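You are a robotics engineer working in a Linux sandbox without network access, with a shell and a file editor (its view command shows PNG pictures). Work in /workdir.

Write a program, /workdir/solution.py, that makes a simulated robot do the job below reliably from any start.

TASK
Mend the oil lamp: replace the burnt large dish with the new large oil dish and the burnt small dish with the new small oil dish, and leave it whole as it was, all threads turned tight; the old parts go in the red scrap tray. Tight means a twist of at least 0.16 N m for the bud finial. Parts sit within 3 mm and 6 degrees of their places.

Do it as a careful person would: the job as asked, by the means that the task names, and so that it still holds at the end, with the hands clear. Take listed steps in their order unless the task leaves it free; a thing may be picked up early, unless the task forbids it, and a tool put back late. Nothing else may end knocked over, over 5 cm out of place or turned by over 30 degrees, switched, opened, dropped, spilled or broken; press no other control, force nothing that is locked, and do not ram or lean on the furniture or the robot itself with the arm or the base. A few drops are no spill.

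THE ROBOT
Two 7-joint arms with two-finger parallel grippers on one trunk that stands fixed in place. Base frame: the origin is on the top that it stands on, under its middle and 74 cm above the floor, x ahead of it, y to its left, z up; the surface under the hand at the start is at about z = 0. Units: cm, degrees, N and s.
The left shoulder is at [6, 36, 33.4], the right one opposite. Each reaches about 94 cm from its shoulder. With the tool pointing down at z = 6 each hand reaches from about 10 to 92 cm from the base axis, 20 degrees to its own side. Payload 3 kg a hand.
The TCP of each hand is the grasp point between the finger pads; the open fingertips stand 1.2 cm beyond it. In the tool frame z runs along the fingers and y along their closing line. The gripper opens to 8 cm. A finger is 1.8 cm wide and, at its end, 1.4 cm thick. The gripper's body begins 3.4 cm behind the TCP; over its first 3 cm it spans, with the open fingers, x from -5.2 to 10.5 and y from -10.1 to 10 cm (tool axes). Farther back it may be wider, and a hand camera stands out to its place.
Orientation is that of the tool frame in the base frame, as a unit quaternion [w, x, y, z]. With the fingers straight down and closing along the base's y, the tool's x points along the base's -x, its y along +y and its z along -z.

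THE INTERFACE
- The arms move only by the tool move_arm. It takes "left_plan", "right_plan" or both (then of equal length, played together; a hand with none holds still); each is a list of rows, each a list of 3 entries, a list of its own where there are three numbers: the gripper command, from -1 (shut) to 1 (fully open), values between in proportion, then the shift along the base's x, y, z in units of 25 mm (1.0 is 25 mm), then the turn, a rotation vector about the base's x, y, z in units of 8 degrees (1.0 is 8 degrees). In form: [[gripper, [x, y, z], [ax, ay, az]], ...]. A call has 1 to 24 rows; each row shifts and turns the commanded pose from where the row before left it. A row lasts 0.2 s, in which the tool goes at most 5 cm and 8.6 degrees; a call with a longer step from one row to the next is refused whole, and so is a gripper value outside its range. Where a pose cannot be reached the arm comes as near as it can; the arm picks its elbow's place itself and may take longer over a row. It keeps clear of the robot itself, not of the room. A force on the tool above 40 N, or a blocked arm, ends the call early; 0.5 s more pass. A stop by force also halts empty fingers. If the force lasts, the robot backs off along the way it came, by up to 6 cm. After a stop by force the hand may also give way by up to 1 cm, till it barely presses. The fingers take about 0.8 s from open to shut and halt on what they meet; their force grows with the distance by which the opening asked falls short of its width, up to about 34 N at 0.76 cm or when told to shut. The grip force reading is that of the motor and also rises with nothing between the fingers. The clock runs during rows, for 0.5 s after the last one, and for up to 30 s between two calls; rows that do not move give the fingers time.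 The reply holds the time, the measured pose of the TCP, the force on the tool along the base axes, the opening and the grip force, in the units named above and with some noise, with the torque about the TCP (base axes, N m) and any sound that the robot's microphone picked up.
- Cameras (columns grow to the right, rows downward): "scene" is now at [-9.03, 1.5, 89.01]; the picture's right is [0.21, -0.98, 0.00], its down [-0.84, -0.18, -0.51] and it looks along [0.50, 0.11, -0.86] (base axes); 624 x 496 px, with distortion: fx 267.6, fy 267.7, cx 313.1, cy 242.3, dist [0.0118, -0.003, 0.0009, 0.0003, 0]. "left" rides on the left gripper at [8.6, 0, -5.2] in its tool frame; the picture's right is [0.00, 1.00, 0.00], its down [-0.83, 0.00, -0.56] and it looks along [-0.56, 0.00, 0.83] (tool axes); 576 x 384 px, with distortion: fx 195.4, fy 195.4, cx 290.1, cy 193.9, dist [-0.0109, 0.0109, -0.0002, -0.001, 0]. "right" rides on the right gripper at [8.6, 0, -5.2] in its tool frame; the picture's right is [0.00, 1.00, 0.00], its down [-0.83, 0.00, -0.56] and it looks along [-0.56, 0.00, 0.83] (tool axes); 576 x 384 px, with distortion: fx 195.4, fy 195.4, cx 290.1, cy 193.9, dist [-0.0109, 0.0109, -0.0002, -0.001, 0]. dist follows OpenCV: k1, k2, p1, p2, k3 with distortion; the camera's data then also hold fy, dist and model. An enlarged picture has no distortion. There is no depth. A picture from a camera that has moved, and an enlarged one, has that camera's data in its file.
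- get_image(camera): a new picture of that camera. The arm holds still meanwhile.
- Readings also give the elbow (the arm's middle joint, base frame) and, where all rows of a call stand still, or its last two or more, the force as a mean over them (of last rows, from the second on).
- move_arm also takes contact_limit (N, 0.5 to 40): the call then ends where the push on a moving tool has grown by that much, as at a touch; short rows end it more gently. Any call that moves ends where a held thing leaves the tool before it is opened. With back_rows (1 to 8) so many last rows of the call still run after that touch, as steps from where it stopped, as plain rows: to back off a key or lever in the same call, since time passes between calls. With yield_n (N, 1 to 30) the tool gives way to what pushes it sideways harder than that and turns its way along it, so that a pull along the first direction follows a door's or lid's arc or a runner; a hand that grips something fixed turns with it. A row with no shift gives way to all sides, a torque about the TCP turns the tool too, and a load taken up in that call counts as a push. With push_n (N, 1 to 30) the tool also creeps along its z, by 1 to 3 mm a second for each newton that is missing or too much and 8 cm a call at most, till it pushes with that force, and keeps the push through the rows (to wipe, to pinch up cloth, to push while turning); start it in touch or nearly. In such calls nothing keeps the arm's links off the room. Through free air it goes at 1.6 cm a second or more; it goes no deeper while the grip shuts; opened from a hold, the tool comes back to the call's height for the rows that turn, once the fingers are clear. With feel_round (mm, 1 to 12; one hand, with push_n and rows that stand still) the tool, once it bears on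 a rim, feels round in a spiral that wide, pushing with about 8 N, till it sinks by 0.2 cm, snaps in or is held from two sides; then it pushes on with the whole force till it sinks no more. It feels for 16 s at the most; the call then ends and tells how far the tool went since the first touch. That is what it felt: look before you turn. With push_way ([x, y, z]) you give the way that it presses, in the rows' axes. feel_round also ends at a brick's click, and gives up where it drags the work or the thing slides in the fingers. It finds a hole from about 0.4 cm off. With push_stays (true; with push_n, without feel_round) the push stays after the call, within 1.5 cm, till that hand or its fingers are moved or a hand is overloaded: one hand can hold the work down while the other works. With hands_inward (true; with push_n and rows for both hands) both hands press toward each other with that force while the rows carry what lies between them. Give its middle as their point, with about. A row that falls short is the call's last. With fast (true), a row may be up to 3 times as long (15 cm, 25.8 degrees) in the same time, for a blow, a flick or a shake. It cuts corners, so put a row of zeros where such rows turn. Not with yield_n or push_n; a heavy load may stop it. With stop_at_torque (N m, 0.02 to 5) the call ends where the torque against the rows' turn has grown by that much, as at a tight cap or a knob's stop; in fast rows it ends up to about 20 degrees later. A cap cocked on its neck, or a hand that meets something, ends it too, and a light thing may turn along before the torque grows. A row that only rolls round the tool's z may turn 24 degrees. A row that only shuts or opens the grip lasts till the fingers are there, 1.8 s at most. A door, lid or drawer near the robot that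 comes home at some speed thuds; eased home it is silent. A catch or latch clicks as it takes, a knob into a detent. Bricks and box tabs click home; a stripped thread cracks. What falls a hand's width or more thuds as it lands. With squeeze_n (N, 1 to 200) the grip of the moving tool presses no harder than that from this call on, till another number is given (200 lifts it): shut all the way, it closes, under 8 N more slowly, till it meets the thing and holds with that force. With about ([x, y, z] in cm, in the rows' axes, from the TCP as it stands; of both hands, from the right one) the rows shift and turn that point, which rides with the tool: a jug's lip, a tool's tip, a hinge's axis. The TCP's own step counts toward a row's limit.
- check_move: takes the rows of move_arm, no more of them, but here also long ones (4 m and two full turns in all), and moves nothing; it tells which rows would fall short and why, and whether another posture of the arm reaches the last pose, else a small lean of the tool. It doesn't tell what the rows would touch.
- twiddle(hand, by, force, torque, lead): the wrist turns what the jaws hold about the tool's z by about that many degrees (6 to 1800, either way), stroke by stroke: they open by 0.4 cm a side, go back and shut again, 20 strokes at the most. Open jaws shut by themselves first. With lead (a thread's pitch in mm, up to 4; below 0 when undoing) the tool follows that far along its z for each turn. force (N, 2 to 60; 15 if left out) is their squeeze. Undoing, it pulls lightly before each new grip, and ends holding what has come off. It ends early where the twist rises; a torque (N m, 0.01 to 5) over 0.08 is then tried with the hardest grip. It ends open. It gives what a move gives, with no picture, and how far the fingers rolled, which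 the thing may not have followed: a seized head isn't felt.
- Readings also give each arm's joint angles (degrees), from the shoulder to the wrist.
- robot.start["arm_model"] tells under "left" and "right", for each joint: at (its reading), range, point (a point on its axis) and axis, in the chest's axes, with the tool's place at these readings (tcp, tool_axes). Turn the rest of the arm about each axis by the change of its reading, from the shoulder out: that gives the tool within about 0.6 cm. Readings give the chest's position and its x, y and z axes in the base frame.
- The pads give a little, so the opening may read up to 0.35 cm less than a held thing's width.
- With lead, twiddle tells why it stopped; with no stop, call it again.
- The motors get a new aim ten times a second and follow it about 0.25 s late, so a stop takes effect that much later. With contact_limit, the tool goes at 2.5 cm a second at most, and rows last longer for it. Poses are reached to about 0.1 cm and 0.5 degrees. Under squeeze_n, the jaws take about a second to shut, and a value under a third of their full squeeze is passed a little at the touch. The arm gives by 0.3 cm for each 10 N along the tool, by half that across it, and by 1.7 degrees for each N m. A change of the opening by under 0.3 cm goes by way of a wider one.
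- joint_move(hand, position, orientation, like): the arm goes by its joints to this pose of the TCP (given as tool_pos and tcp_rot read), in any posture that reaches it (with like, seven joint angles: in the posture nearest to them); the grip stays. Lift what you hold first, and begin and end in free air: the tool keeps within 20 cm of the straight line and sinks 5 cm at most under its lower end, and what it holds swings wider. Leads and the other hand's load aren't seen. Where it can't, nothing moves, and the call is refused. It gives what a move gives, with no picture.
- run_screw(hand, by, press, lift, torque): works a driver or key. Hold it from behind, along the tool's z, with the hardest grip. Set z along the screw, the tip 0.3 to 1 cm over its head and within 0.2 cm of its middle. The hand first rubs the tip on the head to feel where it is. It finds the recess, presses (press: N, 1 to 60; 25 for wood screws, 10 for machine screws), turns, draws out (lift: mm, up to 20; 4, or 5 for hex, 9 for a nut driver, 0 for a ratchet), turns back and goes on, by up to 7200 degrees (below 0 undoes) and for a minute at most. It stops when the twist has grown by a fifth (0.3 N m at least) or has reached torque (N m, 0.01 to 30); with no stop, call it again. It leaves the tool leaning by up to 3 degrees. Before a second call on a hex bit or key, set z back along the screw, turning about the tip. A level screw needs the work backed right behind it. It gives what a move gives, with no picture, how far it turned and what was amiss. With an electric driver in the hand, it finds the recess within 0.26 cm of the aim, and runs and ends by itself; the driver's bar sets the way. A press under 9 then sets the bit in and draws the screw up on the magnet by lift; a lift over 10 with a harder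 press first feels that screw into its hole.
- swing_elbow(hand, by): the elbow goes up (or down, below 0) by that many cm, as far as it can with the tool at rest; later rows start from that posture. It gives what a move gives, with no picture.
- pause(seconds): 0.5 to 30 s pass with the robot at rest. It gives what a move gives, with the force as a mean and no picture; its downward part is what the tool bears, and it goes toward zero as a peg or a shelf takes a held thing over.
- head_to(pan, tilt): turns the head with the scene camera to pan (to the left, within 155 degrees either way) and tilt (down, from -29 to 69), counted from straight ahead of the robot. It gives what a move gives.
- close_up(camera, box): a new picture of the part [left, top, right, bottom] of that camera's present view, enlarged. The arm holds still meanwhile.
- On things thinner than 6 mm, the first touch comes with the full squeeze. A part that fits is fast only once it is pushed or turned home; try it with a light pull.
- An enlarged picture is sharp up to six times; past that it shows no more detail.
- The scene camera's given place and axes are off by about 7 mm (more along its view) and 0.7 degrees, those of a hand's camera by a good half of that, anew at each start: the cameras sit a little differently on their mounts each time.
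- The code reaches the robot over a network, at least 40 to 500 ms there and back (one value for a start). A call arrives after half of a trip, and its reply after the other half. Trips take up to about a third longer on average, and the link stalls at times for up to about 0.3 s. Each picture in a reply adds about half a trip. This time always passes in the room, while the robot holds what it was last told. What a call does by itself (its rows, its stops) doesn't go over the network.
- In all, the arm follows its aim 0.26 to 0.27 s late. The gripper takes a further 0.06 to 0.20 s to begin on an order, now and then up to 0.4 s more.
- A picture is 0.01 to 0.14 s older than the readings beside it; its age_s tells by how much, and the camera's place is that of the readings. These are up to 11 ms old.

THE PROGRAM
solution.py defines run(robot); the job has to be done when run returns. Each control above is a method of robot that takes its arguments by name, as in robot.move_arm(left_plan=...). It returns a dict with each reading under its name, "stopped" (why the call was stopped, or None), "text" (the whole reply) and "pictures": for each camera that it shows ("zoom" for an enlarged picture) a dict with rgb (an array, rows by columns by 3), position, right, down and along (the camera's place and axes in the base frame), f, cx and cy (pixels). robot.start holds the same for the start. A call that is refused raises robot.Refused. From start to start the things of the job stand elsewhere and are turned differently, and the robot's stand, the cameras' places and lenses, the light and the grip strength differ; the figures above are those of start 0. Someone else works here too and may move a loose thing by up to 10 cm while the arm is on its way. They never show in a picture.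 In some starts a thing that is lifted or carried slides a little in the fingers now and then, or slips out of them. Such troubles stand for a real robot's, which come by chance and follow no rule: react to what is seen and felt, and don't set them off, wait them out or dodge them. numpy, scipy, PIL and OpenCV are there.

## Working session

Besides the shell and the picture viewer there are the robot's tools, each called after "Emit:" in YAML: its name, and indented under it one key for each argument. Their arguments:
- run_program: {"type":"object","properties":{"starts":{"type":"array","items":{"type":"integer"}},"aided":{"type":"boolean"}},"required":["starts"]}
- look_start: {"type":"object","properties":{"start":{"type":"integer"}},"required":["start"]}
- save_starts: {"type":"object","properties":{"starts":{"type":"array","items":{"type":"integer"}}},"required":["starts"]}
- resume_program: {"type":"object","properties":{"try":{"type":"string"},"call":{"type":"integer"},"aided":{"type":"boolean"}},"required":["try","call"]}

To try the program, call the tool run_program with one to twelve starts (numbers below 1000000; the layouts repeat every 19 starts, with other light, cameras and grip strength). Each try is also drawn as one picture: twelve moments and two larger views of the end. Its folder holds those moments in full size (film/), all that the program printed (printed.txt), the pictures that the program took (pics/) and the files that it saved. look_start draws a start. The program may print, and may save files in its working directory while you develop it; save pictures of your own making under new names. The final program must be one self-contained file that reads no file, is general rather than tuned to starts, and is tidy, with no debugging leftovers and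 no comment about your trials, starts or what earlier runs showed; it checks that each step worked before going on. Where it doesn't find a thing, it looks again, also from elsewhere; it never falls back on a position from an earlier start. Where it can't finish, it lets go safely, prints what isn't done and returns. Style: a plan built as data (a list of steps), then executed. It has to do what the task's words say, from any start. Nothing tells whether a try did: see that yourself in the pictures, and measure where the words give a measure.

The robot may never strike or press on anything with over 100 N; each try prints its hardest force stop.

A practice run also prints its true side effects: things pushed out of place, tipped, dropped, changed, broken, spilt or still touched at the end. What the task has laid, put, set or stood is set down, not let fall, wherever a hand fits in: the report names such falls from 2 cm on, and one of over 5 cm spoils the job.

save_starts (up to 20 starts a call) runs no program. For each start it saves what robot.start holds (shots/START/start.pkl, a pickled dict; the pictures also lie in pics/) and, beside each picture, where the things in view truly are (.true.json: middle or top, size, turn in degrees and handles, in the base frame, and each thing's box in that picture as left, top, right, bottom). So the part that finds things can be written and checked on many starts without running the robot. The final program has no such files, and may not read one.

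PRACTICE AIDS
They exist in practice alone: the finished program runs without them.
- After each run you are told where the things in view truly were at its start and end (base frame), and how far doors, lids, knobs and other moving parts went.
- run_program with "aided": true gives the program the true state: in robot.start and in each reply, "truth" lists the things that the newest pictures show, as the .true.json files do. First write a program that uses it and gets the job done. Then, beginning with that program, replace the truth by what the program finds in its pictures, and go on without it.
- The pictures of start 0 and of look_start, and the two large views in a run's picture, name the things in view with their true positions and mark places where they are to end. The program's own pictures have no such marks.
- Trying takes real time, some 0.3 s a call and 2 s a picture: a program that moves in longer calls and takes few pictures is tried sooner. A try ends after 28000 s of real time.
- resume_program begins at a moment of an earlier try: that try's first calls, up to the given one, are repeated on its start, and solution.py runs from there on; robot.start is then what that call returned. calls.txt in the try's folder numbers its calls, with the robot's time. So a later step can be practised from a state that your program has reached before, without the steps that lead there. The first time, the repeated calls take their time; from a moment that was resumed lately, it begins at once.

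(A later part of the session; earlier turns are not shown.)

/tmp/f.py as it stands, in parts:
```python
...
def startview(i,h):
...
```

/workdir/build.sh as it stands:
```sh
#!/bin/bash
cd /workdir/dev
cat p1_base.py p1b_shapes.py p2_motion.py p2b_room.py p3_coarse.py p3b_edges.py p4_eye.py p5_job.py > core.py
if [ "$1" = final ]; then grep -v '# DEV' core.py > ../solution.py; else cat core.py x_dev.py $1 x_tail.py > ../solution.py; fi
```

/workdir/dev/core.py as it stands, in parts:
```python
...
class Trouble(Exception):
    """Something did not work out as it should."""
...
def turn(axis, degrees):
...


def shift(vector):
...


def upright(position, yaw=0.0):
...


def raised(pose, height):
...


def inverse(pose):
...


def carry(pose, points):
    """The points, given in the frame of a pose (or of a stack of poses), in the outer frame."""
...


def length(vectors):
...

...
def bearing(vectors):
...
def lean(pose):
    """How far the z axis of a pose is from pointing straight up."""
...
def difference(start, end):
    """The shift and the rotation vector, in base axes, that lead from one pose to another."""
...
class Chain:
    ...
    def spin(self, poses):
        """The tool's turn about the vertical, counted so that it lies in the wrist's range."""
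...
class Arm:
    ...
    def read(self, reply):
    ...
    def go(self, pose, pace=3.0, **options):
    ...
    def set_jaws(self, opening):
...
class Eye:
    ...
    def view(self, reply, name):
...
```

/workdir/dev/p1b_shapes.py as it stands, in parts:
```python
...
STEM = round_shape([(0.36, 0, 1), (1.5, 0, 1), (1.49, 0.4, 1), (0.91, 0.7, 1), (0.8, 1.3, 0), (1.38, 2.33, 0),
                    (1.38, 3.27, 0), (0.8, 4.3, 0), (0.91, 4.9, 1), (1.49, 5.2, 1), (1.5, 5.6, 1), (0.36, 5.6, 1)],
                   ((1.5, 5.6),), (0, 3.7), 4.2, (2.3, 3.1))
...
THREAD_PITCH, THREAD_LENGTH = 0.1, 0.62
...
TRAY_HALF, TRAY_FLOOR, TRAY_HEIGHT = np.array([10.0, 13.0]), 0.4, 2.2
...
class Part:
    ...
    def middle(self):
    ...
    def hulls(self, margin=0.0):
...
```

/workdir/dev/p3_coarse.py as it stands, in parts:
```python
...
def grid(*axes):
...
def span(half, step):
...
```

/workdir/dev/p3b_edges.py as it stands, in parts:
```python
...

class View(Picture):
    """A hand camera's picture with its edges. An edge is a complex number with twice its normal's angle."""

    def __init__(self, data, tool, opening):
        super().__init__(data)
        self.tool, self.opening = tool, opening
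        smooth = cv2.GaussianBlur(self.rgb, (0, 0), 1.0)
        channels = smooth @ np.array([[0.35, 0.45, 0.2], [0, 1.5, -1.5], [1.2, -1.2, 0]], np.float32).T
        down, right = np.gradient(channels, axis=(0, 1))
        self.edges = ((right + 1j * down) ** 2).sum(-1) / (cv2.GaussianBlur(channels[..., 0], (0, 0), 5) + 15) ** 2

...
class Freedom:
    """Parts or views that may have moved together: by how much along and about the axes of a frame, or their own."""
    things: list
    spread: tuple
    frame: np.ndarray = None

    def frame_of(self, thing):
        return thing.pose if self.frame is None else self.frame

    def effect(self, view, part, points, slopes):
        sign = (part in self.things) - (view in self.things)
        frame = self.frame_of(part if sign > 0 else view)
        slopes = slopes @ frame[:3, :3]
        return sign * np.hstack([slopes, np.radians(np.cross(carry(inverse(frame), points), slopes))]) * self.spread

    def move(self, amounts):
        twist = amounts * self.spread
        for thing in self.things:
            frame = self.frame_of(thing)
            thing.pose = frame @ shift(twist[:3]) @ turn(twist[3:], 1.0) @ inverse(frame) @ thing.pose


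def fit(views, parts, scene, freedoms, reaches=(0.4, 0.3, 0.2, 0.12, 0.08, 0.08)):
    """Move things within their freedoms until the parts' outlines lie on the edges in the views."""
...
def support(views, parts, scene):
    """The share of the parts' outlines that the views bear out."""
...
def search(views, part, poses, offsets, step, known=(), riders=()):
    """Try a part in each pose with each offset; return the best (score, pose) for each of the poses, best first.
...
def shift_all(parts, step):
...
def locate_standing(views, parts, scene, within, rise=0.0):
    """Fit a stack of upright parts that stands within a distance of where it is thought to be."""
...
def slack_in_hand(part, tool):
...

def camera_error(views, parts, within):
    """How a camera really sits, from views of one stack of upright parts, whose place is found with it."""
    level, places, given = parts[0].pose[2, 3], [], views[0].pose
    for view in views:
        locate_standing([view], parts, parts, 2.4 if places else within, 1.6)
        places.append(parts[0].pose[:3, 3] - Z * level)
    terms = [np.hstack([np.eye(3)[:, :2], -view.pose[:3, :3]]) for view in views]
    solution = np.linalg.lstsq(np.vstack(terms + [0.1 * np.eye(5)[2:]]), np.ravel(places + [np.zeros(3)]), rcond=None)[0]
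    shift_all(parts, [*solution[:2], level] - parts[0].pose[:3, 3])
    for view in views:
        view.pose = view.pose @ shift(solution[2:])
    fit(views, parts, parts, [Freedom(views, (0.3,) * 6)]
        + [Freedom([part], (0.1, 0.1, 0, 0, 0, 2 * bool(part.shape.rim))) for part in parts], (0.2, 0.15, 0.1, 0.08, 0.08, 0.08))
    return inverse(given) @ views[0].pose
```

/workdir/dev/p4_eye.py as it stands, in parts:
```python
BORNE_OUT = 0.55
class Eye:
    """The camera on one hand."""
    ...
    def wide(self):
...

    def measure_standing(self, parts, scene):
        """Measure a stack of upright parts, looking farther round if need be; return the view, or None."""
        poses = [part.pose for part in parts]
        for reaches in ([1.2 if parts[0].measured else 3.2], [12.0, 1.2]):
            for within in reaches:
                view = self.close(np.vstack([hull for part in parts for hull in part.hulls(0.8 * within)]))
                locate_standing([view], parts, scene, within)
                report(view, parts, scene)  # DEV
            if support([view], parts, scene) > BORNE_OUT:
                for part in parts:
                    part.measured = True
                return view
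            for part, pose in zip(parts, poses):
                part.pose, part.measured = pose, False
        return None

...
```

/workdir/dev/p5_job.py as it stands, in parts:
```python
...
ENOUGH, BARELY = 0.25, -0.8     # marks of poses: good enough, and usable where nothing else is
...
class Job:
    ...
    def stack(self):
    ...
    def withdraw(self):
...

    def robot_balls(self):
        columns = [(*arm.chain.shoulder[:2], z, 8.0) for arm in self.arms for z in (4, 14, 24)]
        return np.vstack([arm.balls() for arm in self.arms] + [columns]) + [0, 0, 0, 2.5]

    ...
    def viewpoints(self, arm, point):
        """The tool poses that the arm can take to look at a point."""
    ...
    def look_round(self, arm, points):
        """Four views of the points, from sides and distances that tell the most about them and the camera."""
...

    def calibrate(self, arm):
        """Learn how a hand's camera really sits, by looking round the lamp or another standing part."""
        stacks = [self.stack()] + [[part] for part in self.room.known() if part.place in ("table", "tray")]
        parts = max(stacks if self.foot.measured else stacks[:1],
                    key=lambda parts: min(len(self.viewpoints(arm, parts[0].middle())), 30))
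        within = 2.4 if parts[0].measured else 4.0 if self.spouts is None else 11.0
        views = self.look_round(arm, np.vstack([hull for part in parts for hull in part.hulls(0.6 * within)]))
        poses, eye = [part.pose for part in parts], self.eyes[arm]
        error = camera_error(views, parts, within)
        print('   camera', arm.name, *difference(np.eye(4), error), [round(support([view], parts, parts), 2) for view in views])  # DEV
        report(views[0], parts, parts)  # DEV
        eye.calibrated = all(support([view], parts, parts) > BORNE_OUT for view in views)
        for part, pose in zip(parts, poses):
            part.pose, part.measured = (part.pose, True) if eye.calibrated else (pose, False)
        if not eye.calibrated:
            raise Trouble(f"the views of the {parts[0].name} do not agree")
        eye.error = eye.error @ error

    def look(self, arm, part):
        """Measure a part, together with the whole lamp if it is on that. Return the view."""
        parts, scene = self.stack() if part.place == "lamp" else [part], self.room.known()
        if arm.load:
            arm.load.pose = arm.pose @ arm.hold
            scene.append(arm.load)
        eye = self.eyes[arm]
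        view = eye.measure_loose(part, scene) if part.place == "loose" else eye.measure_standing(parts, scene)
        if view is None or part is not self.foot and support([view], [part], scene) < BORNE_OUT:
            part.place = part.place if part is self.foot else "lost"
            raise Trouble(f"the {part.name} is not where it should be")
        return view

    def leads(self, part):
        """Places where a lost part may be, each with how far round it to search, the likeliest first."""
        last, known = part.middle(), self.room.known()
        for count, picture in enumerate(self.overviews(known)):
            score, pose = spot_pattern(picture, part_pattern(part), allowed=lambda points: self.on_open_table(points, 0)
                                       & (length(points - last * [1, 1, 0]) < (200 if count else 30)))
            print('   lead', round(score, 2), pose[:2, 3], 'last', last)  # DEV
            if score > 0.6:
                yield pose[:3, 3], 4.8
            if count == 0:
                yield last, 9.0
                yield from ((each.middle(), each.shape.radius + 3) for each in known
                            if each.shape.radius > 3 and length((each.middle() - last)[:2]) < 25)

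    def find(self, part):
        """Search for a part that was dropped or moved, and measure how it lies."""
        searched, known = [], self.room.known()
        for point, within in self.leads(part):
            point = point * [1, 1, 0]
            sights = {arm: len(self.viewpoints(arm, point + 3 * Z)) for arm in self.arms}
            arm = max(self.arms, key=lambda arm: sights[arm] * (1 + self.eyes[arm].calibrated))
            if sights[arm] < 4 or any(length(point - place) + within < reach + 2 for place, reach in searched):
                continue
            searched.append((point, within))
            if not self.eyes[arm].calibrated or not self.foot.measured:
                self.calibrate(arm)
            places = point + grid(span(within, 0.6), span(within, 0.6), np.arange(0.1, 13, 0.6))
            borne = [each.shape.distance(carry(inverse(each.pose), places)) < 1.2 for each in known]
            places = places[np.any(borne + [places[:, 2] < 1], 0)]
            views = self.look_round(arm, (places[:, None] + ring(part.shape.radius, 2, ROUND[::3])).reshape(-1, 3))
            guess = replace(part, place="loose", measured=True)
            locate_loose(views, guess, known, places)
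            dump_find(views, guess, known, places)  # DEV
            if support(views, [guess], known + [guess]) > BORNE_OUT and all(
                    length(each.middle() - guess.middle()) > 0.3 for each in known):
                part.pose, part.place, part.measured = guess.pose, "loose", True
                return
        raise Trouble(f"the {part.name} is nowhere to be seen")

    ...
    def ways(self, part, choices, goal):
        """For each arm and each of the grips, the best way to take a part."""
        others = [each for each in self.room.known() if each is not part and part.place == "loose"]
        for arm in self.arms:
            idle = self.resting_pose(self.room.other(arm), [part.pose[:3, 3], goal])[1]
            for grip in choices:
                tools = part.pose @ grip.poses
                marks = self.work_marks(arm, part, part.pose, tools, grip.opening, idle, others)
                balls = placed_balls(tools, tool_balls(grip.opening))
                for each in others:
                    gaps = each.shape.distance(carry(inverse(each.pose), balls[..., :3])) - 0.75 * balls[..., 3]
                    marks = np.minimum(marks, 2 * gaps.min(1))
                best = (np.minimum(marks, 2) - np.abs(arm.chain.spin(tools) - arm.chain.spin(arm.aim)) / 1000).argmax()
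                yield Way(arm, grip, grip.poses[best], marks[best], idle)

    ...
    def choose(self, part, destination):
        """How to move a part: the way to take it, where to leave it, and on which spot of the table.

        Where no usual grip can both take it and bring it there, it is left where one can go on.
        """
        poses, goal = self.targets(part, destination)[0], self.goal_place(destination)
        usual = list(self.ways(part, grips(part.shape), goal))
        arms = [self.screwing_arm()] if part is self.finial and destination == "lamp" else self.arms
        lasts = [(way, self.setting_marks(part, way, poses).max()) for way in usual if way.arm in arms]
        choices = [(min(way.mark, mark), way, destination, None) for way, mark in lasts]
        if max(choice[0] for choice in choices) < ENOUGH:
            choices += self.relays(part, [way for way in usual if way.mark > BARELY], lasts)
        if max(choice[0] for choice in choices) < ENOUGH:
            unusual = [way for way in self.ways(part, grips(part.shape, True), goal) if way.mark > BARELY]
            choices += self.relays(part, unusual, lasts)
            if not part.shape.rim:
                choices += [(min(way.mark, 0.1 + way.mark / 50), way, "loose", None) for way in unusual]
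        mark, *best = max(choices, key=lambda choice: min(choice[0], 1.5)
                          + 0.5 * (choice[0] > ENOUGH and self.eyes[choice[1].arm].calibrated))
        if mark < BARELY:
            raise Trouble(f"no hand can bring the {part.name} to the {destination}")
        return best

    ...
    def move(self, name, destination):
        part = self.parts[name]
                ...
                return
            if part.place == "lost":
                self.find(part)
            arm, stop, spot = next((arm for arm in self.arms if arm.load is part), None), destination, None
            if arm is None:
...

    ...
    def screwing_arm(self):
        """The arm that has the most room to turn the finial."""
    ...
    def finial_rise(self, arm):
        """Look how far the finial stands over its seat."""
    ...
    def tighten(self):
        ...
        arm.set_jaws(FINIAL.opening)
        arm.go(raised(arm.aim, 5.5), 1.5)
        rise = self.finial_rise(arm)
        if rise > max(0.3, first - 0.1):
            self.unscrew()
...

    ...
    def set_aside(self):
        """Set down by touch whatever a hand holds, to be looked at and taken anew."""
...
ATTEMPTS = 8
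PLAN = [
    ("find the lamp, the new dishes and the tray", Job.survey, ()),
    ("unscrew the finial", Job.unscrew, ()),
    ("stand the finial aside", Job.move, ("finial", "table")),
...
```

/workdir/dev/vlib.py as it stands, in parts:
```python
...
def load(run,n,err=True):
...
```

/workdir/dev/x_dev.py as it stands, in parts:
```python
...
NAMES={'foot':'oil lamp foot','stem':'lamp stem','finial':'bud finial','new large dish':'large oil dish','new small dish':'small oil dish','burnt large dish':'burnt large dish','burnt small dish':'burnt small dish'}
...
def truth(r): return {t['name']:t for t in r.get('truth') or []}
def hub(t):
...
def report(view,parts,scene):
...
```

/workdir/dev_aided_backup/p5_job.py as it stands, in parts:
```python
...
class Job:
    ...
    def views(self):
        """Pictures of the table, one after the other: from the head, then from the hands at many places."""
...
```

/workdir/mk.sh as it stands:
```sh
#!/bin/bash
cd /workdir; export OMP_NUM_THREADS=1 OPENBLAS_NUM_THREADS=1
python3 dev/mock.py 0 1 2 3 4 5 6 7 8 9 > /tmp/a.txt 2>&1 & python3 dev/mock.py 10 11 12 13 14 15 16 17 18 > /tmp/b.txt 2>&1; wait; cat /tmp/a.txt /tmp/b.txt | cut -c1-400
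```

```bash
cd /workdir && cp -r dev dev_017 && python3 - <<'E'
p='dev/p3b_edges.py';s=open(p).read()
a=s.index('def camera_error')
s=s[:a]+'''def locate_pads(view):
    """Where the finger pads seem to be, as a part. They are really at the tool, which shows how the camera sits."""
    pads = Part("pads", Pads(view.opening), 0.0, "dark", "hand", view.tool)
    offsets = grid(span(1.35, 0.15), span(1.35, 0.15), span(2.7, 0.3)) @ view.pose[:3, :3].T
    pads.pose = search([view], pads, [view.tool], offsets, 0.15)[0][1]
    fit([view], [pads], None, [Freedom([pads], (0.5,) * 6, view.pose)], (0.15, 0.1, 0.1, 0.1))
    return pads


def camera_error(views, parts, within):
    """How a camera is turned about the pads, from views of a stack of upright parts, whose place is found with it."""
    given = views[0].pose
    locate_standing(views, parts, parts, within)
    fit(views, parts, parts, [Freedom(views, (0.01, 0.01, 0.01, 0.25, 0.25, 0.25))]
        + [Freedom([part], (0.1, 0.1, 0, 0, 0, 2 * bool(part.shape.rim))) for part in parts], (0.2, 0.1, 0.08, 0.08))
    return inverse(given) @ views[0].pose
'''
s=s.replace('''    """Parts or views that may have moved together: by how much along and about the axes of a frame, or their own."""''','''    """Parts or views that may have moved together: by how much along and about the axes of a frame.

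    With no frame given, a part goes by its own and a view by that of its tool.
    """''')
s=s.replace('''        return thing.pose if self.frame is None else self.frame
''','''        if self.frame is not None:
            return self.frame
        return thing.tool if isinstance(thing, View) else thing.pose
''')
s=s.replace('''

class View(Picture):''','''
# The ends of the straight edges that a hand's camera sees on one fingertip of the shut hand.
PAD_EDGES = np.array([[(0.865, 0.1, 0.984), (0.865, 1.2, 0.984)], [(0.865, 0.93, 0.83), (0.865, 0.93, -0.43)],
                      [(0.865, 1.433, 0.83), (0.865, 1.433, -0.43)], [(0.7, 0.835, -0.526), (-0.7, 0.835, -0.526)],
                      [(-0.865, 0.65, -0.526), (-0.865, 0.1, -0.526)], [(-0.865, 0, -0.43), (-0.865, 0, 0)]])


class Pads:
    """The shape of both fingertips at an opening of the jaws."""

    def __init__(self, opening):
        ends = np.vstack([(PAD_EDGES + Y * opening / 2) * [1, side, 1] for side in (1, -1)])
        self.middles = np.linspace(ends[:, 0], ends[:, 1], 40, axis=1).reshape(-1, 3)
        self.ways = np.repeat(ends[:, 1] - ends[:, 0], 40, 0) / 40

    def edges(self, _eye):
        return self.middles, self.ways, np.zeros_like(self.ways)

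    def hides(self, points, _eye):
        return np.zeros(len(points), bool)


class View(Picture):''')
open(p,'w').write(s)
E
cat > /tmp/h.py <<'E'
__name__='x'
exec(open('/tmp/f.py').read())
def evalu(run,hand,E):
    out={'hand':[],'stand':[]}
    for f in sorted(glob.glob(f'runs/{run}/f0*.pkl')):
        v,parts=load(run,f[-7:-4],False)
        if v.d['hand']!=hand: continue
        v.pose=v.pose@E;p=parts[-1] if parts[0].place!='lamp' else parts[0];t=v.truth.get(NAMES[p.name])
        if not t or p.place in('loose','lost') or (p.place=='lamp' and p.name!='foot'): continue
        if p.place=='hand': fit([v],parts,parts,[slack_in_hand(p,v.tool)],(.3,.2,.1,.08))
        else: fit([v],parts,parts,[Freedom(parts,(.3,.3,0,0,0,0),np.eye(4))],(.3,.2,.1,.08))
        e=p.middle()-[*hub(t)[:2,3],t['centre'][2]]
        if length(e)<.6: out['hand' if p.place=='hand' else 'stand'].append(length(e[:2]))
    return ' '.join(f"{k} {np.sqrt(np.mean(np.square(x))):.3f}/{max(x):.2f}" for k,x in out.items() if x)
for i in map(int,sys.argv[1:]):
    run=f'017_start{i}';L=open(f'runs/{run}/log.txt').read().split('\n');done=set()
    for k,l in enumerate(L):
        if l.startswith('   camera') and l.split()[1] not in done:
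            h=l.split()[1];done.add(h);n=int(re.search(r'v(\d+)',L[k+1])[1])
            x=[float(z) for z in re.findall(r'-?\d+\.\d*',l)];old=shift(x[:3])@turn(x[3:6],1)
            s=startview(i,h);pads=locate_pads(s);E1=inverse(s.pose)@s.tool@inverse(pads.pose)@s.pose
            parts=load(run,n)[1];views=[load(run,n+j,False)[0] for j in range(4)]
            for v in views: v.pose=v.pose@E1
            shift_all(parts,[1,-2,0])
            E2=E1@camera_error(views,parts,4)
            print(i,h,parts[0].name,*difference(np.eye(4),E2),[round(support([v],parts,parts),2) for v in views])
            print('    old',evalu(run,h,old),'| pad',evalu(run,h,E1),'| both',evalu(run,h,E2),flush=True)
E
export OPENBLAS_NUM_THREADS=1; python3 /tmp/h.py 0 4 9 > /tmp/a.txt 2>&1 & python3 /tmp/h.py 5 12 16 > /tmp/b.txt 2>&1; wait; cat /tmp/a.txt /tmp/b.txt
```

```text
0 right foot [0.24 0.09 0.59] [ 0.2   0.04 -0.17] [0.85, 0.85, 0.84, 0.89]
    old hand 0.089/0.13 stand 0.055/0.07 | pad hand 0.083/0.12 stand 0.054/0.09 | both hand 0.092/0.14 stand 0.053/0.07
0 left foot [ 0.02 -0.22  0.4 ] [ 0.   -0.04 -0.01] [0.93, 0.91, 0.88, 0.87]
    old hand 0.080/0.21 stand 0.048/0.08 | pad hand 0.080/0.21 stand 0.049/0.08 | both hand 0.080/0.21 stand 0.049/0.07
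4 left foot [ 0.15 -0.37  0.43] [0.12 0.18 0.06] [0.86, 0.86, 0.92, 0.87]
    old hand 0.084/0.12 stand 0.134/0.24 | pad hand 0.118/0.19 stand 0.145/0.23 | both hand 0.105/0.17 stand 0.129/0.22
4 right finial [ 0.07 -0.23 -0.05] [ 0.05 -0.07 -0.22] [0.82, 0.81, 0.8, 0.81]
    old hand 0.128/0.22 stand 0.119/0.17 | pad hand 0.162/0.33 stand 0.098/0.15 | both hand 0.120/0.30 stand 0.085/0.14
9 left foot [-0.02  0.33  0.42] [ 0.03 -0.18  0.33] [0.85, 0.83, 0.86, 0.85]
    old hand 0.101/0.33 stand 0.053/0.08 | pad hand 0.101/0.31 stand 0.077/0.12 | both hand 0.103/0.33 stand 0.058/0.10
5 left foot [0.16 0.17 1.03] [-0.02  0.11 -0.06] [0.84, 0.86, 0.9, 0.86]
    old hand 0.080/0.12 stand 0.048/0.08 | pad hand 0.094/0.14 stand 0.052/0.10 | both hand 0.088/0.13 stand 0.047/0.09
5 right finial [0.02 0.19 0.64] [-0.37 -0.06 -0.  ] [0.83, 0.82, 0.87, 0.83]
    old hand 0.171/0.23 stand 0.098/0.17 | pad hand 0.098/0.14 stand 0.114/0.16 | both hand 0.095/0.13 stand 0.060/0.12
12 left foot [-0.35 -0.18  0.86] [-0.04 -0.47  0.06] [0.82, 0.85, 0.9, 0.8]
    old hand 0.088/0.27 stand 0.039/0.07 | pad hand 0.099/0.28 stand 0.069/0.11 | both hand 0.088/0.26 stand 0.040/0.08
16 left foot [-0.12 -0.09  0.15] [ 0.03  0.19 -0.31] [0.83, 0.83, 0.87, 0.87]
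    old hand 0.103/0.33 stand 0.051/0.10 | pad hand 0.122/0.36 stand 0.057/0.10 | both hand 0.110/0.33 stand 0.053/0.11
16 right burnt small dish [ 0.3  -0.04 -0.43] [-0.52 -0.21 -0.26] [0.77, 0.83, 0.8, 0.85]
    old hand 0.230/0.35 stand 0.192/0.30 | pad hand 0.085/0.13 stand 0.071/0.10 | both hand 0.079/0.11 stand 0.057/0.09
```

```bash
cd /workdir && ls -d dev* && grep -c "def locate_pads" dev/p3b_edges.py && grep -n "span(20, 10)" dev/p5_job.py
grep -E "^   v[0-9]+ |^(finial|stem|burnt|new)" runs/017_start4/log.txt | sed -E 's/ +/ /g; s/sup [0-9.]+ [0-9.]+ //' | cut -c1-75
```

```text
dev
dev_017
dev_aided_backup
1
456:        score, pose = spot_pattern(picture, tray_pattern(), yaw + span(20, 10), lambda at: length(at - place) < 14)
 v1 finial lamp err [-0.09 0.02 -0. ] lean 0.0/0
 v5 finial lamp err [-0.1 0.04 -0. ] lean 0.0/0
 v5 finial lamp err [-0.1 0.03 -0.01] lean 0.0/0
 v6 finial hand err [-0.07 -0.05 0.03] lean 0.9/1
 v7 finial hand err [ 0.02 -0.02 -0.07] lean 0.3/1
 v8 finial table err [-0.01 0. 0. ] lean 0.0/0
burnt small dish right tray None 3.0
 v9 finial table err [-0.05 0.02 0. ] lean 0.0/0
burnt small dish right tray None 2.72
 v13 burnt small dish lamp err [ 0.04 0.13 -0. ] lean 0.0/0
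 v14 burnt small dish hand err [-0.03 0.1 -0.03] lean 1.0/1
 v16 burnt small dish hand err [ 0.04 0.13 -0.01] lean 0.8/0
 v17 burnt small dish tray err [-0.2 -0. -0.8] lean 0.0/14 BIG
 v18 burnt small dish tray err [ 0.13 0.2 -0.8 ] lean 0.0/14 BIG
 v19 burnt small dish tray err [ 0.05 0.23 -0.8 ] lean 0.0/14 BIG
burnt small dish right table [ 39. -60. 0.] 0.36
 v24 burnt small dish loose err [ 0. 0.06 -0.03] lean 14.0/14
 v25 burnt small dish hand err [-0. 0.05 -0.08] lean 15.4/15
 v26 burnt small dish hand err [-0.04 -0.03 0.07] lean 0.8/0
 v27 burnt small dish table err [-0.11 -0.03 -0. ] lean 0.0/0
burnt small dish right tray None 1.86
 v28 burnt small dish table err [-0.1 -0.13 -0. ] lean 0.0/0
 v29 burnt small dish hand err [-0.06 -0.21 0. ] lean 0.5/1 BIG
 v31 burnt small dish hand err [-0.09 -0.12 0.04] lean 0.1/0
 v32 burnt small dish tray err [-0.05 -0.07 -0. ] lean 0.0/0
stem left table None 2.7
 v33 stem lamp err [-0.13 -0.03 0. ] lean 0.0/0
 v34 stem hand err [-0.05 -0.01 -0.01] lean 0.3/0
 v35 stem hand err [-0.06 -0.02 -0.03] lean 0.2/0
 v36 stem table err [-0.08 -0.03 0. ] lean 0.0/0
burnt large dish right tray None 1.38
 v37 burnt large dish lamp err [-0.03 0.07 0. ] lean 0.0/0
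 v38 burnt large dish hand err [0.01 0.13 0.01] lean 1.3/1
 v40 burnt large dish hand err [ 0.05 0.15 -0.02] lean 1.1/1
 v41 burnt large dish tray err [ 0.08 0.03 -0. ] lean 0.0/0
new large dish left lamp None 1.76
 v42 new large dish table err [-0.19 0.01 -0. ] lean 0.0/0 BIG
new large dish left lamp None 1.86
 v43 new large dish table err [-0.25 -0.03 -0. ] lean 0.0/0 BIG
 v44 new large dish hand err [-0.08 0.01 0.05] lean 0.3/0
 v45 foot lamp err [-0.14 0.07 0. ] lean 0.0/0
 v46 new large dish hand err [-0.09 -0.06 0.1 ] lean 0.9/0
 v47 new large dish hand err [-0.11 -0.03 0.07] lean 0.6/0
 v48 new large dish lamp err [-0.13 0.04 0. ] lean 0.0/0
stem left lamp None 1.84
 v49 stem table err [-0.14 -0.04 0. ] lean 0.0/0
 v50 stem hand err [-0.11 -0.02 0.04] lean 0.2/0
 v51 new large dish lamp err [-0.1 -0.01 0. ] lean 0.0/0
 v52 stem hand err [-0.1 -0.04 -0.03] lean 0.0/0
 v53 stem hand err [-0.1 -0.05 -0.04] lean 0.1/0
 v54 stem lamp err [-0.11 -0.06 0. ] lean 0.0/0
new small dish right lamp None 1.86
 v55 new small dish table err [ 0.1 -0.09 0. ] lean 0.0/0
new small dish right lamp None 1.86
 v56 new small dish table err [ 0.14 0. -0. ] lean 0.0/0
 v57 new small dish hand err [ 0.13 -0.07 0.07] lean 0.8/1
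 v58 stem lamp err [ 0.02 -0.02 0. ] lean 0.0/0
 v59 new small dish hand err [ 0.06 -0.03 0.03] lean 0.8/1
 v60 new small dish hand err [ 0.06 -0.02 0.02] lean 1.1/1
 v61 new small dish lamp err [0.09 0. 0. ] lean 0.0/0
finial left lamp None 1.96
 v62 finial table err [-0.01 0. 0. ] lean 0.0/0
 v63 finial hand err [0.03 0.01 0. ] lean 0.3/0
 v64 new small dish lamp err [-0.07 -0.04 0. ] lean 0.0/0
 v65 finial hand err [-0.09 -0.03 -0.03] lean 0.2/1
 v66 finial hand err [-0.08 -0.03 -0.03] lean 0.4/1
 v67 finial lamp err [-0.06 -0.01 0.12] lean 0.0/0
 v68 finial lamp err [-0.07 0. 0.12] lean 0.0/0
 v68 finial lamp err [-0.1 0.05 0.03] lean 0.0/0
 v69 finial lamp err [-0.08 0.01 0.53] lean 0.0/0 BIG
 v69 finial lamp err [-0.04 0. 0.04] lean 0.0/0
```

```bash
cd /workdir && grep -n -A26 "== stand the stem aside" runs/017_start16/log.txt | sed -E 's/ +/ /g' | cut -c1-150; grep -E "^(finial|stem|burnt|new)" runs/017_start16/log.txt; head -3 runs/017_start16/calls.txt | cut -c1-300; cat dev/mock.py; cat dev/why.py
```

```text
73:== stand the stem aside 299.6 362.4
74-stem left table None 0.45
75- v22 stem lamp sup 0.88 0.93 err [ 0.03 -0.05 -0. ] lean 0.0/0
76- at grip F [0.1 0.7 0.4] w 4.23 
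77-Trouble: the left hand did not get hold of the stem
78-stem left table None 0.44
79-Trouble: the left hand did not arrive: no way is clear
80-stem left table None 0.44
81-Trouble: the left hand did not arrive: no way is clear
82-stem left table None 0.44
83-Trouble: the left hand did not arrive: no way is clear
84-stem left table None 0.44
85-Trouble: the left hand did not arrive: no way is clear
86-stem right table [42. 0. 0.] 1.64
87- v23 stem lamp sup 0.80 0.88 err [ 0.26 0.07 -0. ] lean 0.0/0 BIG
88- at grip F [-0.5 0. -0.5] w 4.21 
89- v24 stem hand sup 0.97 0.97 err [0.3 0.17 0.09] lean 0.3/0 BIG
90- v25 stem hand sup 0.97 0.97 err [0.19 0.29 0.08] lean 0.4/1 BIG
91- STOP right 445.2 stopped in row 12 (right hand): the force on the tool changed by as much as was asked; the commanded pose now lies on the row's l
92- lower 0.38 F [-0.2 -0.1 0.1] w 2.73 d): the force on the tool change
93- v26 stem table sup 0.85 0.85 err [0.19 0.23 0. ] lean 0.0/0 BIG
94-== put the burnt large dish in the tray 416.8 448.9
95-burnt large dish left table [36. 18. 0.] 2.1
96- v27 burnt large dish lamp sup 0.89 0.84 err [-0.03 0.06 -0. ] lean 0.0/0
97- at grip F [ 0.1 0.4 -0.4] w 1.33 
98- v28 burnt large dish hand sup 0.91 0.91 err [ 0.03 -0.01 0.03] lean 1.9/2
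99- v29 burnt large dish hand sup 0.91 0.91 err [-0.07 0.01 -0.03] lean 0.8/0
burnt small dish left table [42.  6.  0.] 1.78
burnt small dish right tray None 1.86
burnt small dish right tray None 1.86
stem left table None 0.45
stem left table None 0.44
stem left table None 0.44
stem left table None 0.44
stem left table None 0.44
stem right table [42.  0.  0.] 1.64
burnt large dish left table [36. 18.  0.] 2.1
burnt large dish right tray None 1.86
new large dish left lamp None 1.86
new large dish left lamp None 1.48
stem left lamp None 1.56
stem left lamp None 1.77
new small dish left lamp None 1.86
new small dish left lamp None 1.86
finial left lamp None 2.95
1 3.8 s move_arm
2 6.0 s move_arm
3 6.3 s get_image
import sys,pickle,json,time,io,contextlib,traceback
sys.path.insert(0,'.')
import solution as S
from solution import *
class Mock:
    Refused=KeyboardInterrupt
    def __init__(s,i):
        s.start=pickle.load(open(f'shots/{i}/start.pkl','rb'));s.mock={}
        for c in ('scene','left','right'):
            for t in json.load(open(f'shots/{i}/pics/000_{c}.true.json'))['things']: s.mock[t['name']]=t
        if 'lamp stem' not in s.mock:
            f=s.mock['oil lamp foot'];s.mock['lamp stem']=dict(name='lamp stem',centre=[*f['centre'][:2],7.5],yaw=0,foot_top_z=[4.7,10.3])
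        s.t=0
    def get_image(s,camera): return {'pictures':{camera:s.start['pictures'][camera]}}
def setup(i,jitter=0):
    R=Mock(i);J=Job(R);R.low=9;rng=np.random.default_rng(jitter)
    def follow(arm,poses,**o):
        for a,b in zip([arm.aim]+poses,poses):
            d,w=difference(a,b);assert length(d)<=5 and length(w)<24
        if len(poses)>3 and 'contact_limit' not in o: R.low=min(R.low,arm.chain.solve(np.array(poses))[1].min())
        R.t+=.2*len(poses)+.7*np.ceil(len(poses)/24);arm.aim=arm.pose=poses[-1];arm.angles=arm.chain.solve(arm.pose[None])[2][0]
        arm.width=arm.opening or (5.6 if arm.width==7 else np.mean(R.cur.shape.thickness) if arm.load is None else arm.width)
    def face(arm,way): arm.angles=arm.chain.solve(arm.aim[None],way)[2][0]
    S.Arm.face=face;S.Arm.follow=follow;S.show=S.dump=S.report=lambda *a:None
    S.Job.lower=lambda s,arm,h,push,fine=0:arm.go(raised(arm.aim,h+(.1 if fine else .35)-arm.aim[2,3]),.3)
    S.Job.tighten=lambda s:s.move('finial','lamp')
    def true(parts):
        for p in parts:
            if not p.measured: p.pose=hub(R.mock[NAMES[p.name]])
            p.measured=True
    S.Job.look=lambda s,arm,p:true([p])
    S.Eye.close=lambda *a:None;S.Eye.measure_load=lambda *a:None;S.Job.look_at_tray=lambda *a:None;S.Job.finial_rise=lambda *a:0
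    S.camera_error=lambda v,p,w:true(p) or np.eye(4);S.support=lambda *a:1
    b0=J.robot_balls();J.robot_balls=lambda:b0
    S.spot_pattern=(lambda p,pat,y=(0,),a=None:(1,hub(R.mock['large oil dish'])) if abs(pat[0][0][0,0]-LARGE_DISH.rim+.9)<.01 and pat[0][1]=='brass' else spot_pattern(p,pat,y,a)) if i%19==0 else spot_pattern
    return R,J
def step(R,J,title,act,args):
    R.cur=J.parts[args[0] if args else 'finial'];buf=io.StringIO();fail=''
    try:
        with contextlib.redirect_stdout(buf): getattr(J,act.__name__)(*args)
    except Trouble as e: fail=f' FAIL {title}: {e}'
    L=[];[L.append(l) for l in buf.getvalue().split('\n') if l and l[0]!=' ' and l.rsplit(' ',1)[0] not in [x.rsplit(' ',1)[0] for x in L]]
    return ','.join(l.replace(R.cur.name+' ','').replace(' None','').replace('right','R').replace('left','L').replace(' lamp','').replace(' tray','').replace(' table','') for l in L),fail
def run_one(i):
    R,J=setup(i);out=f'{i}:'
    for st in PLAN[:-1]:
        o,fail=step(R,J,*st);out+='|'+o+fail
        if fail: break
    print(out,f'T={R.t:.0f} ease {R.low:.0f}',flush=True)
if __name__=='__main__':
    for i in (map(int,sys.argv[1:]) if sys.argv[1:] else range(19)): run_one(i)
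import numpy as np
from solution import *
def why(room,arm,poses,opening=None,ignored=(),idle=None,loaded=False):
    poses=np.asarray(poses)
    links,ease,_=arm.chain.solve(poses)
    balls=tool_balls(arm.width if opening is None else opening)
    if loaded: balls=np.vstack([balls,load_balls(arm.load.shape,arm.hold)])
    balls=np.concatenate([placed_balls(poses,balls),links[:,7:]],1)
    idle=room.other(arm).balls() if idle is None else idle
    T={'ease':ease/6,'idle':np.minimum(gap_between(balls[:,:-8],idle)-2,gap_between(balls[:,-8:],idle)+3)}
    def sub(**k):
        r=Room(k.get('arms',[]),k.get('parts',[]));r.walls=k.get('walls',[]);r.leaflet=k.get('leaflet');r.tray=k.get('tray');return r.clearance(balls,ignored)
    T['mast']=sub()-1e-6
    T['bases']=sub(arms=room.arms);T['walls']=sub(walls=room.walls);T['leaflet']=sub(leaflet=room.leaflet);T['tray']=sub(tray=room.tray)
    for p in room.parts: T[p.name]=sub(parts=[p])
    names=list(T);M=np.array([T[n] for n in names])
    return [(names[k],round(float(M[k,j]),1)) for j,k in enumerate(M.argmin(0))]
```

```bash
cd /workdir && python3 - <<'E'
p='dev/p4_eye.py';s=open(p).read()
s=s.replace('''    def measure_standing(''','''    def align(self):
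        """Learn from the finger pads where the camera really sits; return whether they were made out."""
        view = self.wide()
        pads = locate_pads(view)
        seen = support([view], [pads], None) > BORNE_OUT
        if seen:
            self.error = self.error @ inverse(view.pose) @ view.tool @ inverse(pads.pose) @ view.pose
        print('   pads', self.arm.name, self.error[:3, 3], round(support([view], [pads], None), 2))  # DEV
        return seen

    def measure_standing(''')
open(p,'w').write(s)

p='dev/p5_job.py';s=open(p).read()
s=s.replace('''    def robot_balls(self):''','''    def align_cameras(self):
        for arm, eye in self.eyes.items():
            arm.set_jaws(8.0)
            if not eye.align():
                self.withdraw()
                raise Trouble(f"the {arm.name} camera does not make out its fingers")

    def robot_balls(self):''')
s=s.replace('''PLAN = [
''','''PLAN = [
    ("see how the hand cameras sit", Job.align_cameras, ()),
''')
a=s.index('    def calibrate(');b=s.index('    def look(self')
s=s[:a]+'''    def calibrate(self, arm):
        """Look round the lamp, to measure both it and how the hand's camera is turned."""
        parts, eye = self.stack(), self.eyes[arm]
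        within = 1.2 if self.foot.measured else 4.0 if self.spouts is None else 11.0
        views = self.look_round(arm, np.vstack([hull for part in parts for hull in part.hulls(0.6 * within)]))
        poses = [part.pose for part in parts]
        error = camera_error(views, parts, within)
        print('   camera', arm.name, *difference(np.eye(4), error), [round(support([view], parts, parts), 2) for view in views])  # DEV
        report(views[0], parts, parts)  # DEV
        eye.calibrated = support(views, parts, parts) > BORNE_OUT
        for part, pose in zip(parts, poses):
            part.pose, part.measured = (part.pose, True) if eye.calibrated else (pose, False)
        if not eye.calibrated:
            raise Trouble("the views of the lamp do not agree")
        eye.error = eye.error @ error

'''+s[b:]
s=s.replace('''            arm = max(self.arms, key=lambda arm: sights[arm] * (1 + self.eyes[arm].calibrated))
''','''            arm = max(sights, key=sights.get)
''')
s=s.replace('''            searched.append((point, within))
            if not self.eyes[arm].calibrated or not self.foot.measured:
                self.calibrate(arm)
''','''            searched.append((point, within))
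''')
s=s.replace('''            if part.place == "lost":
                self.find(part)
''','''            if not self.foot.measured:
                self.set_aside()
                self.calibrate(self.screwing_arm())
            if part.place == "lost":
                self.find(part)
                continue
''')
s=s.replace('''                if not self.eyes[arm].calibrated or not self.foot.measured:
                    self.calibrate(arm)
                    continue
''','''                if stop == "lamp" and not self.eyes[arm].calibrated and len(self.viewpoints(arm, self.foot.middle())) > 20:
                    self.calibrate(arm)
''')
s=s.replace('''        mark, *best = max(choices, key=lambda choice: min(choice[0], 1.5)
                          + 0.5 * (choice[0] > ENOUGH and self.eyes[choice[1].arm].calibrated))''','''        mark, *best = max(choices, key=lambda choice: (min(choice[0], 1.2), self.eyes[choice[1].arm].calibrated, choice[0]))''')
s=s.replace('''                part.pose, part.place, part.measured = guess.pose, "loose", True
                return
''','''                part.pose, part.place, part.measured = guess.pose, self.place_of(guess), True
                return
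''')
s=s.replace('''    def leads(self, part):''','''    def place_of(self, part):
        """Whether a part that was found stands flat in the tray, on the table or in its seat, or else lies loose."""
        local, height = carry(inverse(self.room.tray), part.pose[None, :3, 3])[0], part.pose[2, 3]
        if lean(part.pose) < 3:
            if np.all(np.abs(local[:2]) < TRAY_HALF):
                return "tray" if height < TRAY_FLOOR + 0.2 else "loose"
            if height < 0.2:
                return "table"
            if length(part.pose[:3, 3] - raised(self.foot.pose, part.seat)[:3, 3]) < 0.2 and not part.shape.rim:
                return "lamp"
        return "loose"

    def leads(self, part):''')
s=s.replace('''        arm.go(raised(arm.aim, 5.5), 1.5)
        rise = self.finial_rise(arm)''','''        arm.go(raised(arm.aim, 5.5), 1.5)
        self.finial.pose[2, 3] = self.finial.seat + max(rise, 0)
        rise = self.finial_rise(arm)''')
s=s.replace('''                best = (np.minimum(marks, 2) - np.abs(arm.chain.spin(tools)''','''                failures = sum(length((pose[:3, 3] - part.middle())[:2]) < 8 for pose in arm.shunned)
                marks = np.minimum(marks, marks / 3 ** failures)
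                best = (np.minimum(marks, 2) - np.abs(arm.chain.spin(tools)''')
open(p,'w').write(s)
p='dev/mock.py';s=open(p).read()
s=s.replace("S.Eye.close=lambda *a:None;","S.Eye.close=lambda *a:None;S.Eye.align=lambda *a:True;")
open(p,'w').write(s)
E
grep -n -B1 -A1 "close_up" runs/017_start16/calls.txt | sed -n 60,100p | tr '\n' ';'; awk '$2>360 && $2<395' runs/017_start16/calls.txt | tr '\n' ';'
```

```text
--;208-208 362.4 s move_arm;209:209 362.7 s close_up;210-210 371.3 s move_arm;--;213-213 380.4 s move_arm;214:214 380.7 s close_up;215-215 382.8 s move_arm;--;218-218 422.1 s move_arm;219:219 422.4 s close_up;220-220 424.6 s move_arm;--;227-227 436.1 s move_arm;228:228 436.4 s close_up;229-229 440.1 s move_arm;230:230 440.4 s close_up;231-231 441.8 s move_arm;--;234-234 448.9 s move_arm;235:235 449.2 s close_up;236-236 461.2 s move_arm;--;238-238 467.1 s move_arm;239:239 467.4 s close_up;240-240 469.7 s move_arm;--;247-247 480.5 s move_arm;248:248 480.9 s close_up;249-249 485.2 s move_arm;250:250 485.5 s close_up;251-251 486.8 s move_arm;--;254-254 493.3 s move_arm;255:255 493.6 s close_up;256-256 498.5 s move_arm;--;258-258 508.0 s move_arm;259:259 508.3 s close_up;260-260 510.0 s move_arm;--;207 360.3 s move_arm;208 362.4 s move_arm;209 362.7 s close_up;210 371.3 s move_arm;211 372.8 s move_arm;212 374.5 s joint_move;213 380.4 s move_arm;214 380.7 s close_up;215 382.8 s move_arm;216 386.7 s move_arm;
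```

```bash
cd /workdir && grep -H "slipped" runs/01[567]*/log.txt runs/015*/printed.txt 2>/dev/null | cut -c1-120; python3 - <<'E'
p='dev/p5_job.py';s=open(p).read()
a=s.index('    def place_of(');b=s.index('    def leads(self')
s=s[:a]+'''    def note_found(self, part, pose):
        """Note whether a part that was found stands in the tray, on the table or on the lamp, or lies loose."""
        if part.shape is STEM and lean(pose) > 90:
            pose = pose @ shift(Z * STEM.height) @ turn(X, 180)     # its ends are alike
        position, place, level = pose[:3, 3], "table", 0.0
        if np.all(np.abs(carry(inverse(self.room.tray), position[None])[0, :2]) < TRAY_HALF):
            place, level = "tray", TRAY_FLOOR
        elif length(position[:2] - self.foot.pose[:2, 3]) < 0.3 and not part.shape.rim:
            place, level = "lamp", np.clip(position[2], part.seat, part.seat + THREAD_LENGTH * (part is self.finial))
        part.place, part.pose, part.measured = "loose", pose, True
        if lean(pose) < 4 and abs(position[2] - level) < 0.25:
            part.place, part.pose = place, upright([*position[:2], level], bearing(pose[:3, 0]))

'''+s[b:]
s=s.replace('''                part.pose, part.place, part.measured = guess.pose, self.place_of(guess), True
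''','''                self.note_found(part, guess.pose)
''')
open(p,'w').write(s)
E
./build.sh && ./mk.sh
```

```text
runs/017_start0/log.txt:Trouble: the burnt small dish slipped out of the right hand
runs/017_start0/log.txt:Trouble: the new large dish slipped out of the left hand
runs/017_start12/log.txt:Trouble: the new small dish slipped out of the left hand
runs/017_start12/log.txt:Trouble: the new small dish slipped out of the left hand
runs/017_start12/log.txt:Trouble: the burnt small dish slipped out of the left hand
0:|||||L 3.0|R 0.56|L 3.0|L 1.2|R 2.1|R 1.64,L 1.12|R 1.85 T=337 ease 4
1:|||||R 3.0|L 3.0|R 3.0|L 1.86|L 1.94|R 1.46|L 1.87 T=299 ease 6
2:|||||R 3.0|L 3.0|R 3.0|L 1.7|L 1.15|L 1.86|L 1.87 T=272 ease 7
3:|||||R 3.0|L 3.0|R 2.28|L 1.86|L 2.31|L 1.86|L 2.24 T=273 ease 6
4:|||||R 3.0|L 2.53|R 1.04|L 1.86|L 2.33|R 1.86|L 1.84 T=304 ease 6
5:|| FAIL find the lamp, the new dishes and the tray: not found: tray T=61 ease 9
6:|||||R 2.28|L 2.18|R 2.06|L 1.86|L 2.0|L 1.86|L 2.05 T=277 ease 5
7:|||||R 2.59|L 2.58|L 1.82|L 1.86|L 1.59|R 1.86|L 2.06 T=322 ease 5
8:|||||R 1.8|L 2.09|R 0.89|L 1.86|L 1.98|L 1.86|L 2.58 T=279 ease 5
9:|||||R 3.0|L 2.83|R 1.57|L 1.72,R 1.0|L 1.93|L 1.86|L 2.59 T=326 ease -2
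10:|||||L 2.91|L 2.0|L 3.0|L 1.86|L 2.1|R 1.86|L 2.64 T=293 ease 4
11:|||||R 3.0|L 3.0|R 3.0|L 1.86|L 2.29|L 1.86|L 2.13 T=282 ease 7
12:|||||L 3.0|L 2.42|L 3.0|L 1.86|L 2.02|L 1.86|L 2.13 T=262 ease 8
13:|||||R 3.0|L 3.0|R 2.53|L 1.53|L 2.3|L 1.71|L 3.0 T=275 ease 9
14:|||||R 2.39|L 1.43|R 1.72|L 1.86|L 3.0|L 1.86|L 2.01 T=277 ease 5
15:|||||L [30.  9.  0.] 2.17,R 1.86|L 1.89|R 0.62|L 1.86|L 2.1|L 1.86|L 2.2 T=308 ease 3
16:|| FAIL find the lamp, the new dishes and the tray: not found: tray T=61 ease 9
17:|||||R 2.2|L 2.03|R 1.66|L 1.86|L 1.58|L 1.86|L 2.01 T=282 ease 2
18:|||||R 0.7|L 2.17|R 1.05|L 1.86|L 2.1|L 1.86|L 2.01 T=299 ease 1
```

```bash
cd /workdir && sed -i 's/    return R,J$/    sp=S.spot_pattern;S.spot_pattern=lambda p,pat,*a:(lambda r:(r[0]+.4*(pat[0][1]=="red"),r[1]))(sp(p,pat,*a))\n    return R,J/' dev/mock.py; for s in 4 5; do grep -B4 -A2 "left the tool" runs/016_start$s/log.txt | sed -E 's/ +/ /g' | cut -c1-170; echo; done; for s in 0 12; do grep -B5 -A4 "slipped" runs/017_start$s/log.txt | sed -E 's/ +/ /g' | cut -c1-190;echo; done
```

```text
 STOP left 203.8 stopped in row 17 (left hand): the force on the tool changed by as much as was asked; the commanded pose now lies on the row's line, as far along as the 
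lower 0.00 [42.09 -2.89 3.57] err [0. 0. 0.] [0. 0. 0.] F [ 0.1 -0.2 -1.9] M [ 0.02 -0.03 0. ] w 2.57 [ 44 29 2 130 -4 20 75] stopped in row 17 (left hand): the force on 
== put the burnt large dish in the tray 206.8 183.8
burnt large dish right tray None
 STOP right 230.9 stopped in row 8 (right hand): the held thing left the tool; the commanded pose is now the measured one []
Traceback (most recent call last):
 File "solution.py", line 1183, in run
--
 self.travel_to(arm, raised(pose, 14) @ inverse(arm.hold))
 ~~~~~~~~~~~~~~^^^^^^^^^^^^^^^^^^^^^^^^^^^^^^^^^^^^^^^^^^^
 File "solution.py", line 712, in travel_to
 raise Trouble(f"the {arm.name} hand was stopped on its way: {stopped}")
<run_path>.Trouble: the right hand was stopped on its way: stopped in row 8 (right hand): the held thing left the tool; the commanded pose is now the measured one

 STOP left 216.6 stopped in row 16 (left hand): the force on the tool changed by as much as was asked; the commanded pose now lies on the row's line, as far along as the 
lower 0.03 [53.51 20.95 3.59] err [0. 0. 0.] [0. 0. 0.] F [-0.4 0.5 -1.8] M [ 0.04 -0.01 -0.03] w 2.58 [ 22 26 -4 136 5 19 -26] stopped in row 16 (left hand): the force o
== put the burnt large dish in the tray 219.8 193.9
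burnt large dish right tray None
 STOP right 240.1 stopped in row 8 (right hand): the held thing left the tool; the commanded pose is now the measured one []
Traceback (most recent call last):
 File "solution.py", line 1183, in run
--
 self.take(arm, part, grip)
 ~~~~~~~~~^^^^^^^^^^^^^^^^^
 File "solution.py", line 1008, in take
 raise Trouble(stopped)
<run_path>.Trouble: stopped in row 8 (right hand): the held thing left the tool; the commanded pose is now the measured one

burnt small dish right tray None 2.29
 v10 burnt small dish lamp sup 0.87 0.86 err [0.05 0.04 0. ] lean 0.0/0
 at grip F [-0.3 1.2 1.4] w 1.33 
 v11 burnt small dish hand sup 0.90 0.90 err [0.12 0.02 0.07] lean 2.6/2
 STOP right 176.1 stopped in row 10 (right hand): the held thing left the tool; the commanded pose is now the measured one []
Trouble: the burnt small dish slipped out of the right hand
 lead 0.88 [28.53 -6.53] last [ 35.79 -21.3 13.81]
 FIND v12 burnt small dish n 578 sup 0.80 [28.66 -5.59 0.94] err [ 0.04 -0.02 -0.06] lean 1.6/0
burnt small dish right tray None 2.43
 v16 burnt small dish loose sup 0.75 0.75 err [ 0.03 -0.02 -0.06] lean 1.2/0
--
new large dish left lamp None 1.12
 v45 new large dish table sup 0.85 0.85 err [ 0.04 -0.06 -0. ] lean 0.0/0
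 at grip F [0.5 0.2 0. ] w 1.24 
 v46 new large dish hand sup 0.90 0.90 err [0. 0.06 0.09] lean 1.0/1
 STOP left 465.6 stopped in row 11 (left hand): the held thing left the tool; the commanded pose is now the measured one []
Trouble: the new large dish slipped out of the left hand
 lead 0.95 [29.9 46.4] last [32.76 34.06 11.98]
 FIND v47 new large dish n 578 sup 0.93 [30.17 47.01 1.01] err [ 0.05 -0. 0.01] lean 0.4/0
new large dish left lamp None 1.6
 v51 new large dish loose sup 0.91 0.91 err [0.05 0.07 0.02] lean 0.0/0

new small dish left lamp None 1.86
 v36 new small dish table sup 0.80 0.80 err [ 0.03 0.06 -0. ] lean 0.0/0
 at grip F [-0.4 0.5 -0.4] w 1.29 
 v37 new small dish hand sup 0.90 0.90 err [ 0. -0.03 -0.02] lean 0.2/0
 STOP left 311.7 stopped in row 10 (left hand): the held thing left the tool; the commanded pose is now the measured one []
Trouble: the new small dish slipped out of the left hand
 lead 1.0 [38.16 36.72] last [43.2 27.07 13.93]
 FIND v38 new small dish n 578 sup 0.87 [38.2 36.76 1.02] err [0.02 0.02 0.02] lean 0.1/0
new small dish left lamp None 1.95
 v42 new small dish loose sup 0.82 0.82 err [0.01 0. 0.02] lean 0.2/0
 at grip F [ 0.5 0.4 -1.7] w 1.31 
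Trouble: the new small dish slipped out of the left hand
 lead 1.0 [38.13 36.8 ] last [38.2 36.77 6.05]
 FIND v43 new small dish n 578 sup 0.88 [38.19 36.81 1. ] err [ 0.02 -0.03 -0. ] lean 0.2/0
new small dish left lamp None 1.86
 v47 new small dish loose sup 0.80 0.80 err [ 0.02 -0.06 0. ] lean 0.1/0
--
 FIND v61 burnt small dish n 578 sup 0.85 [ 46.45 -25.42 1.38] err [ 0.06 -0.02 -0.02] lean 0.1/0
burnt small dish left tray None 1.89
 v65 burnt small dish loose sup 0.81 0.81 err [ 0.03 -0.03 0.01] lean 0.4/0
 at grip F [0. 0. 0.4] w 1.35 
 STOP left 603.2 stopped in row 5 (left hand): the held thing left the tool; the commanded pose is now the measured one []
Trouble: the burnt small dish slipped out of the left hand
 inspect burnt large dish -1.0
 inspect burnt small dish -0.5
 lead 0.99 [ 47.2 -25.2] last [ 46.41 -25.4 6.31]
 FIND v66 burnt small dish n 578 sup 0.85 [ 46.68 -25.33 1.37] err [-0.02 -0.03 -0.03] lean 0.2/0
```

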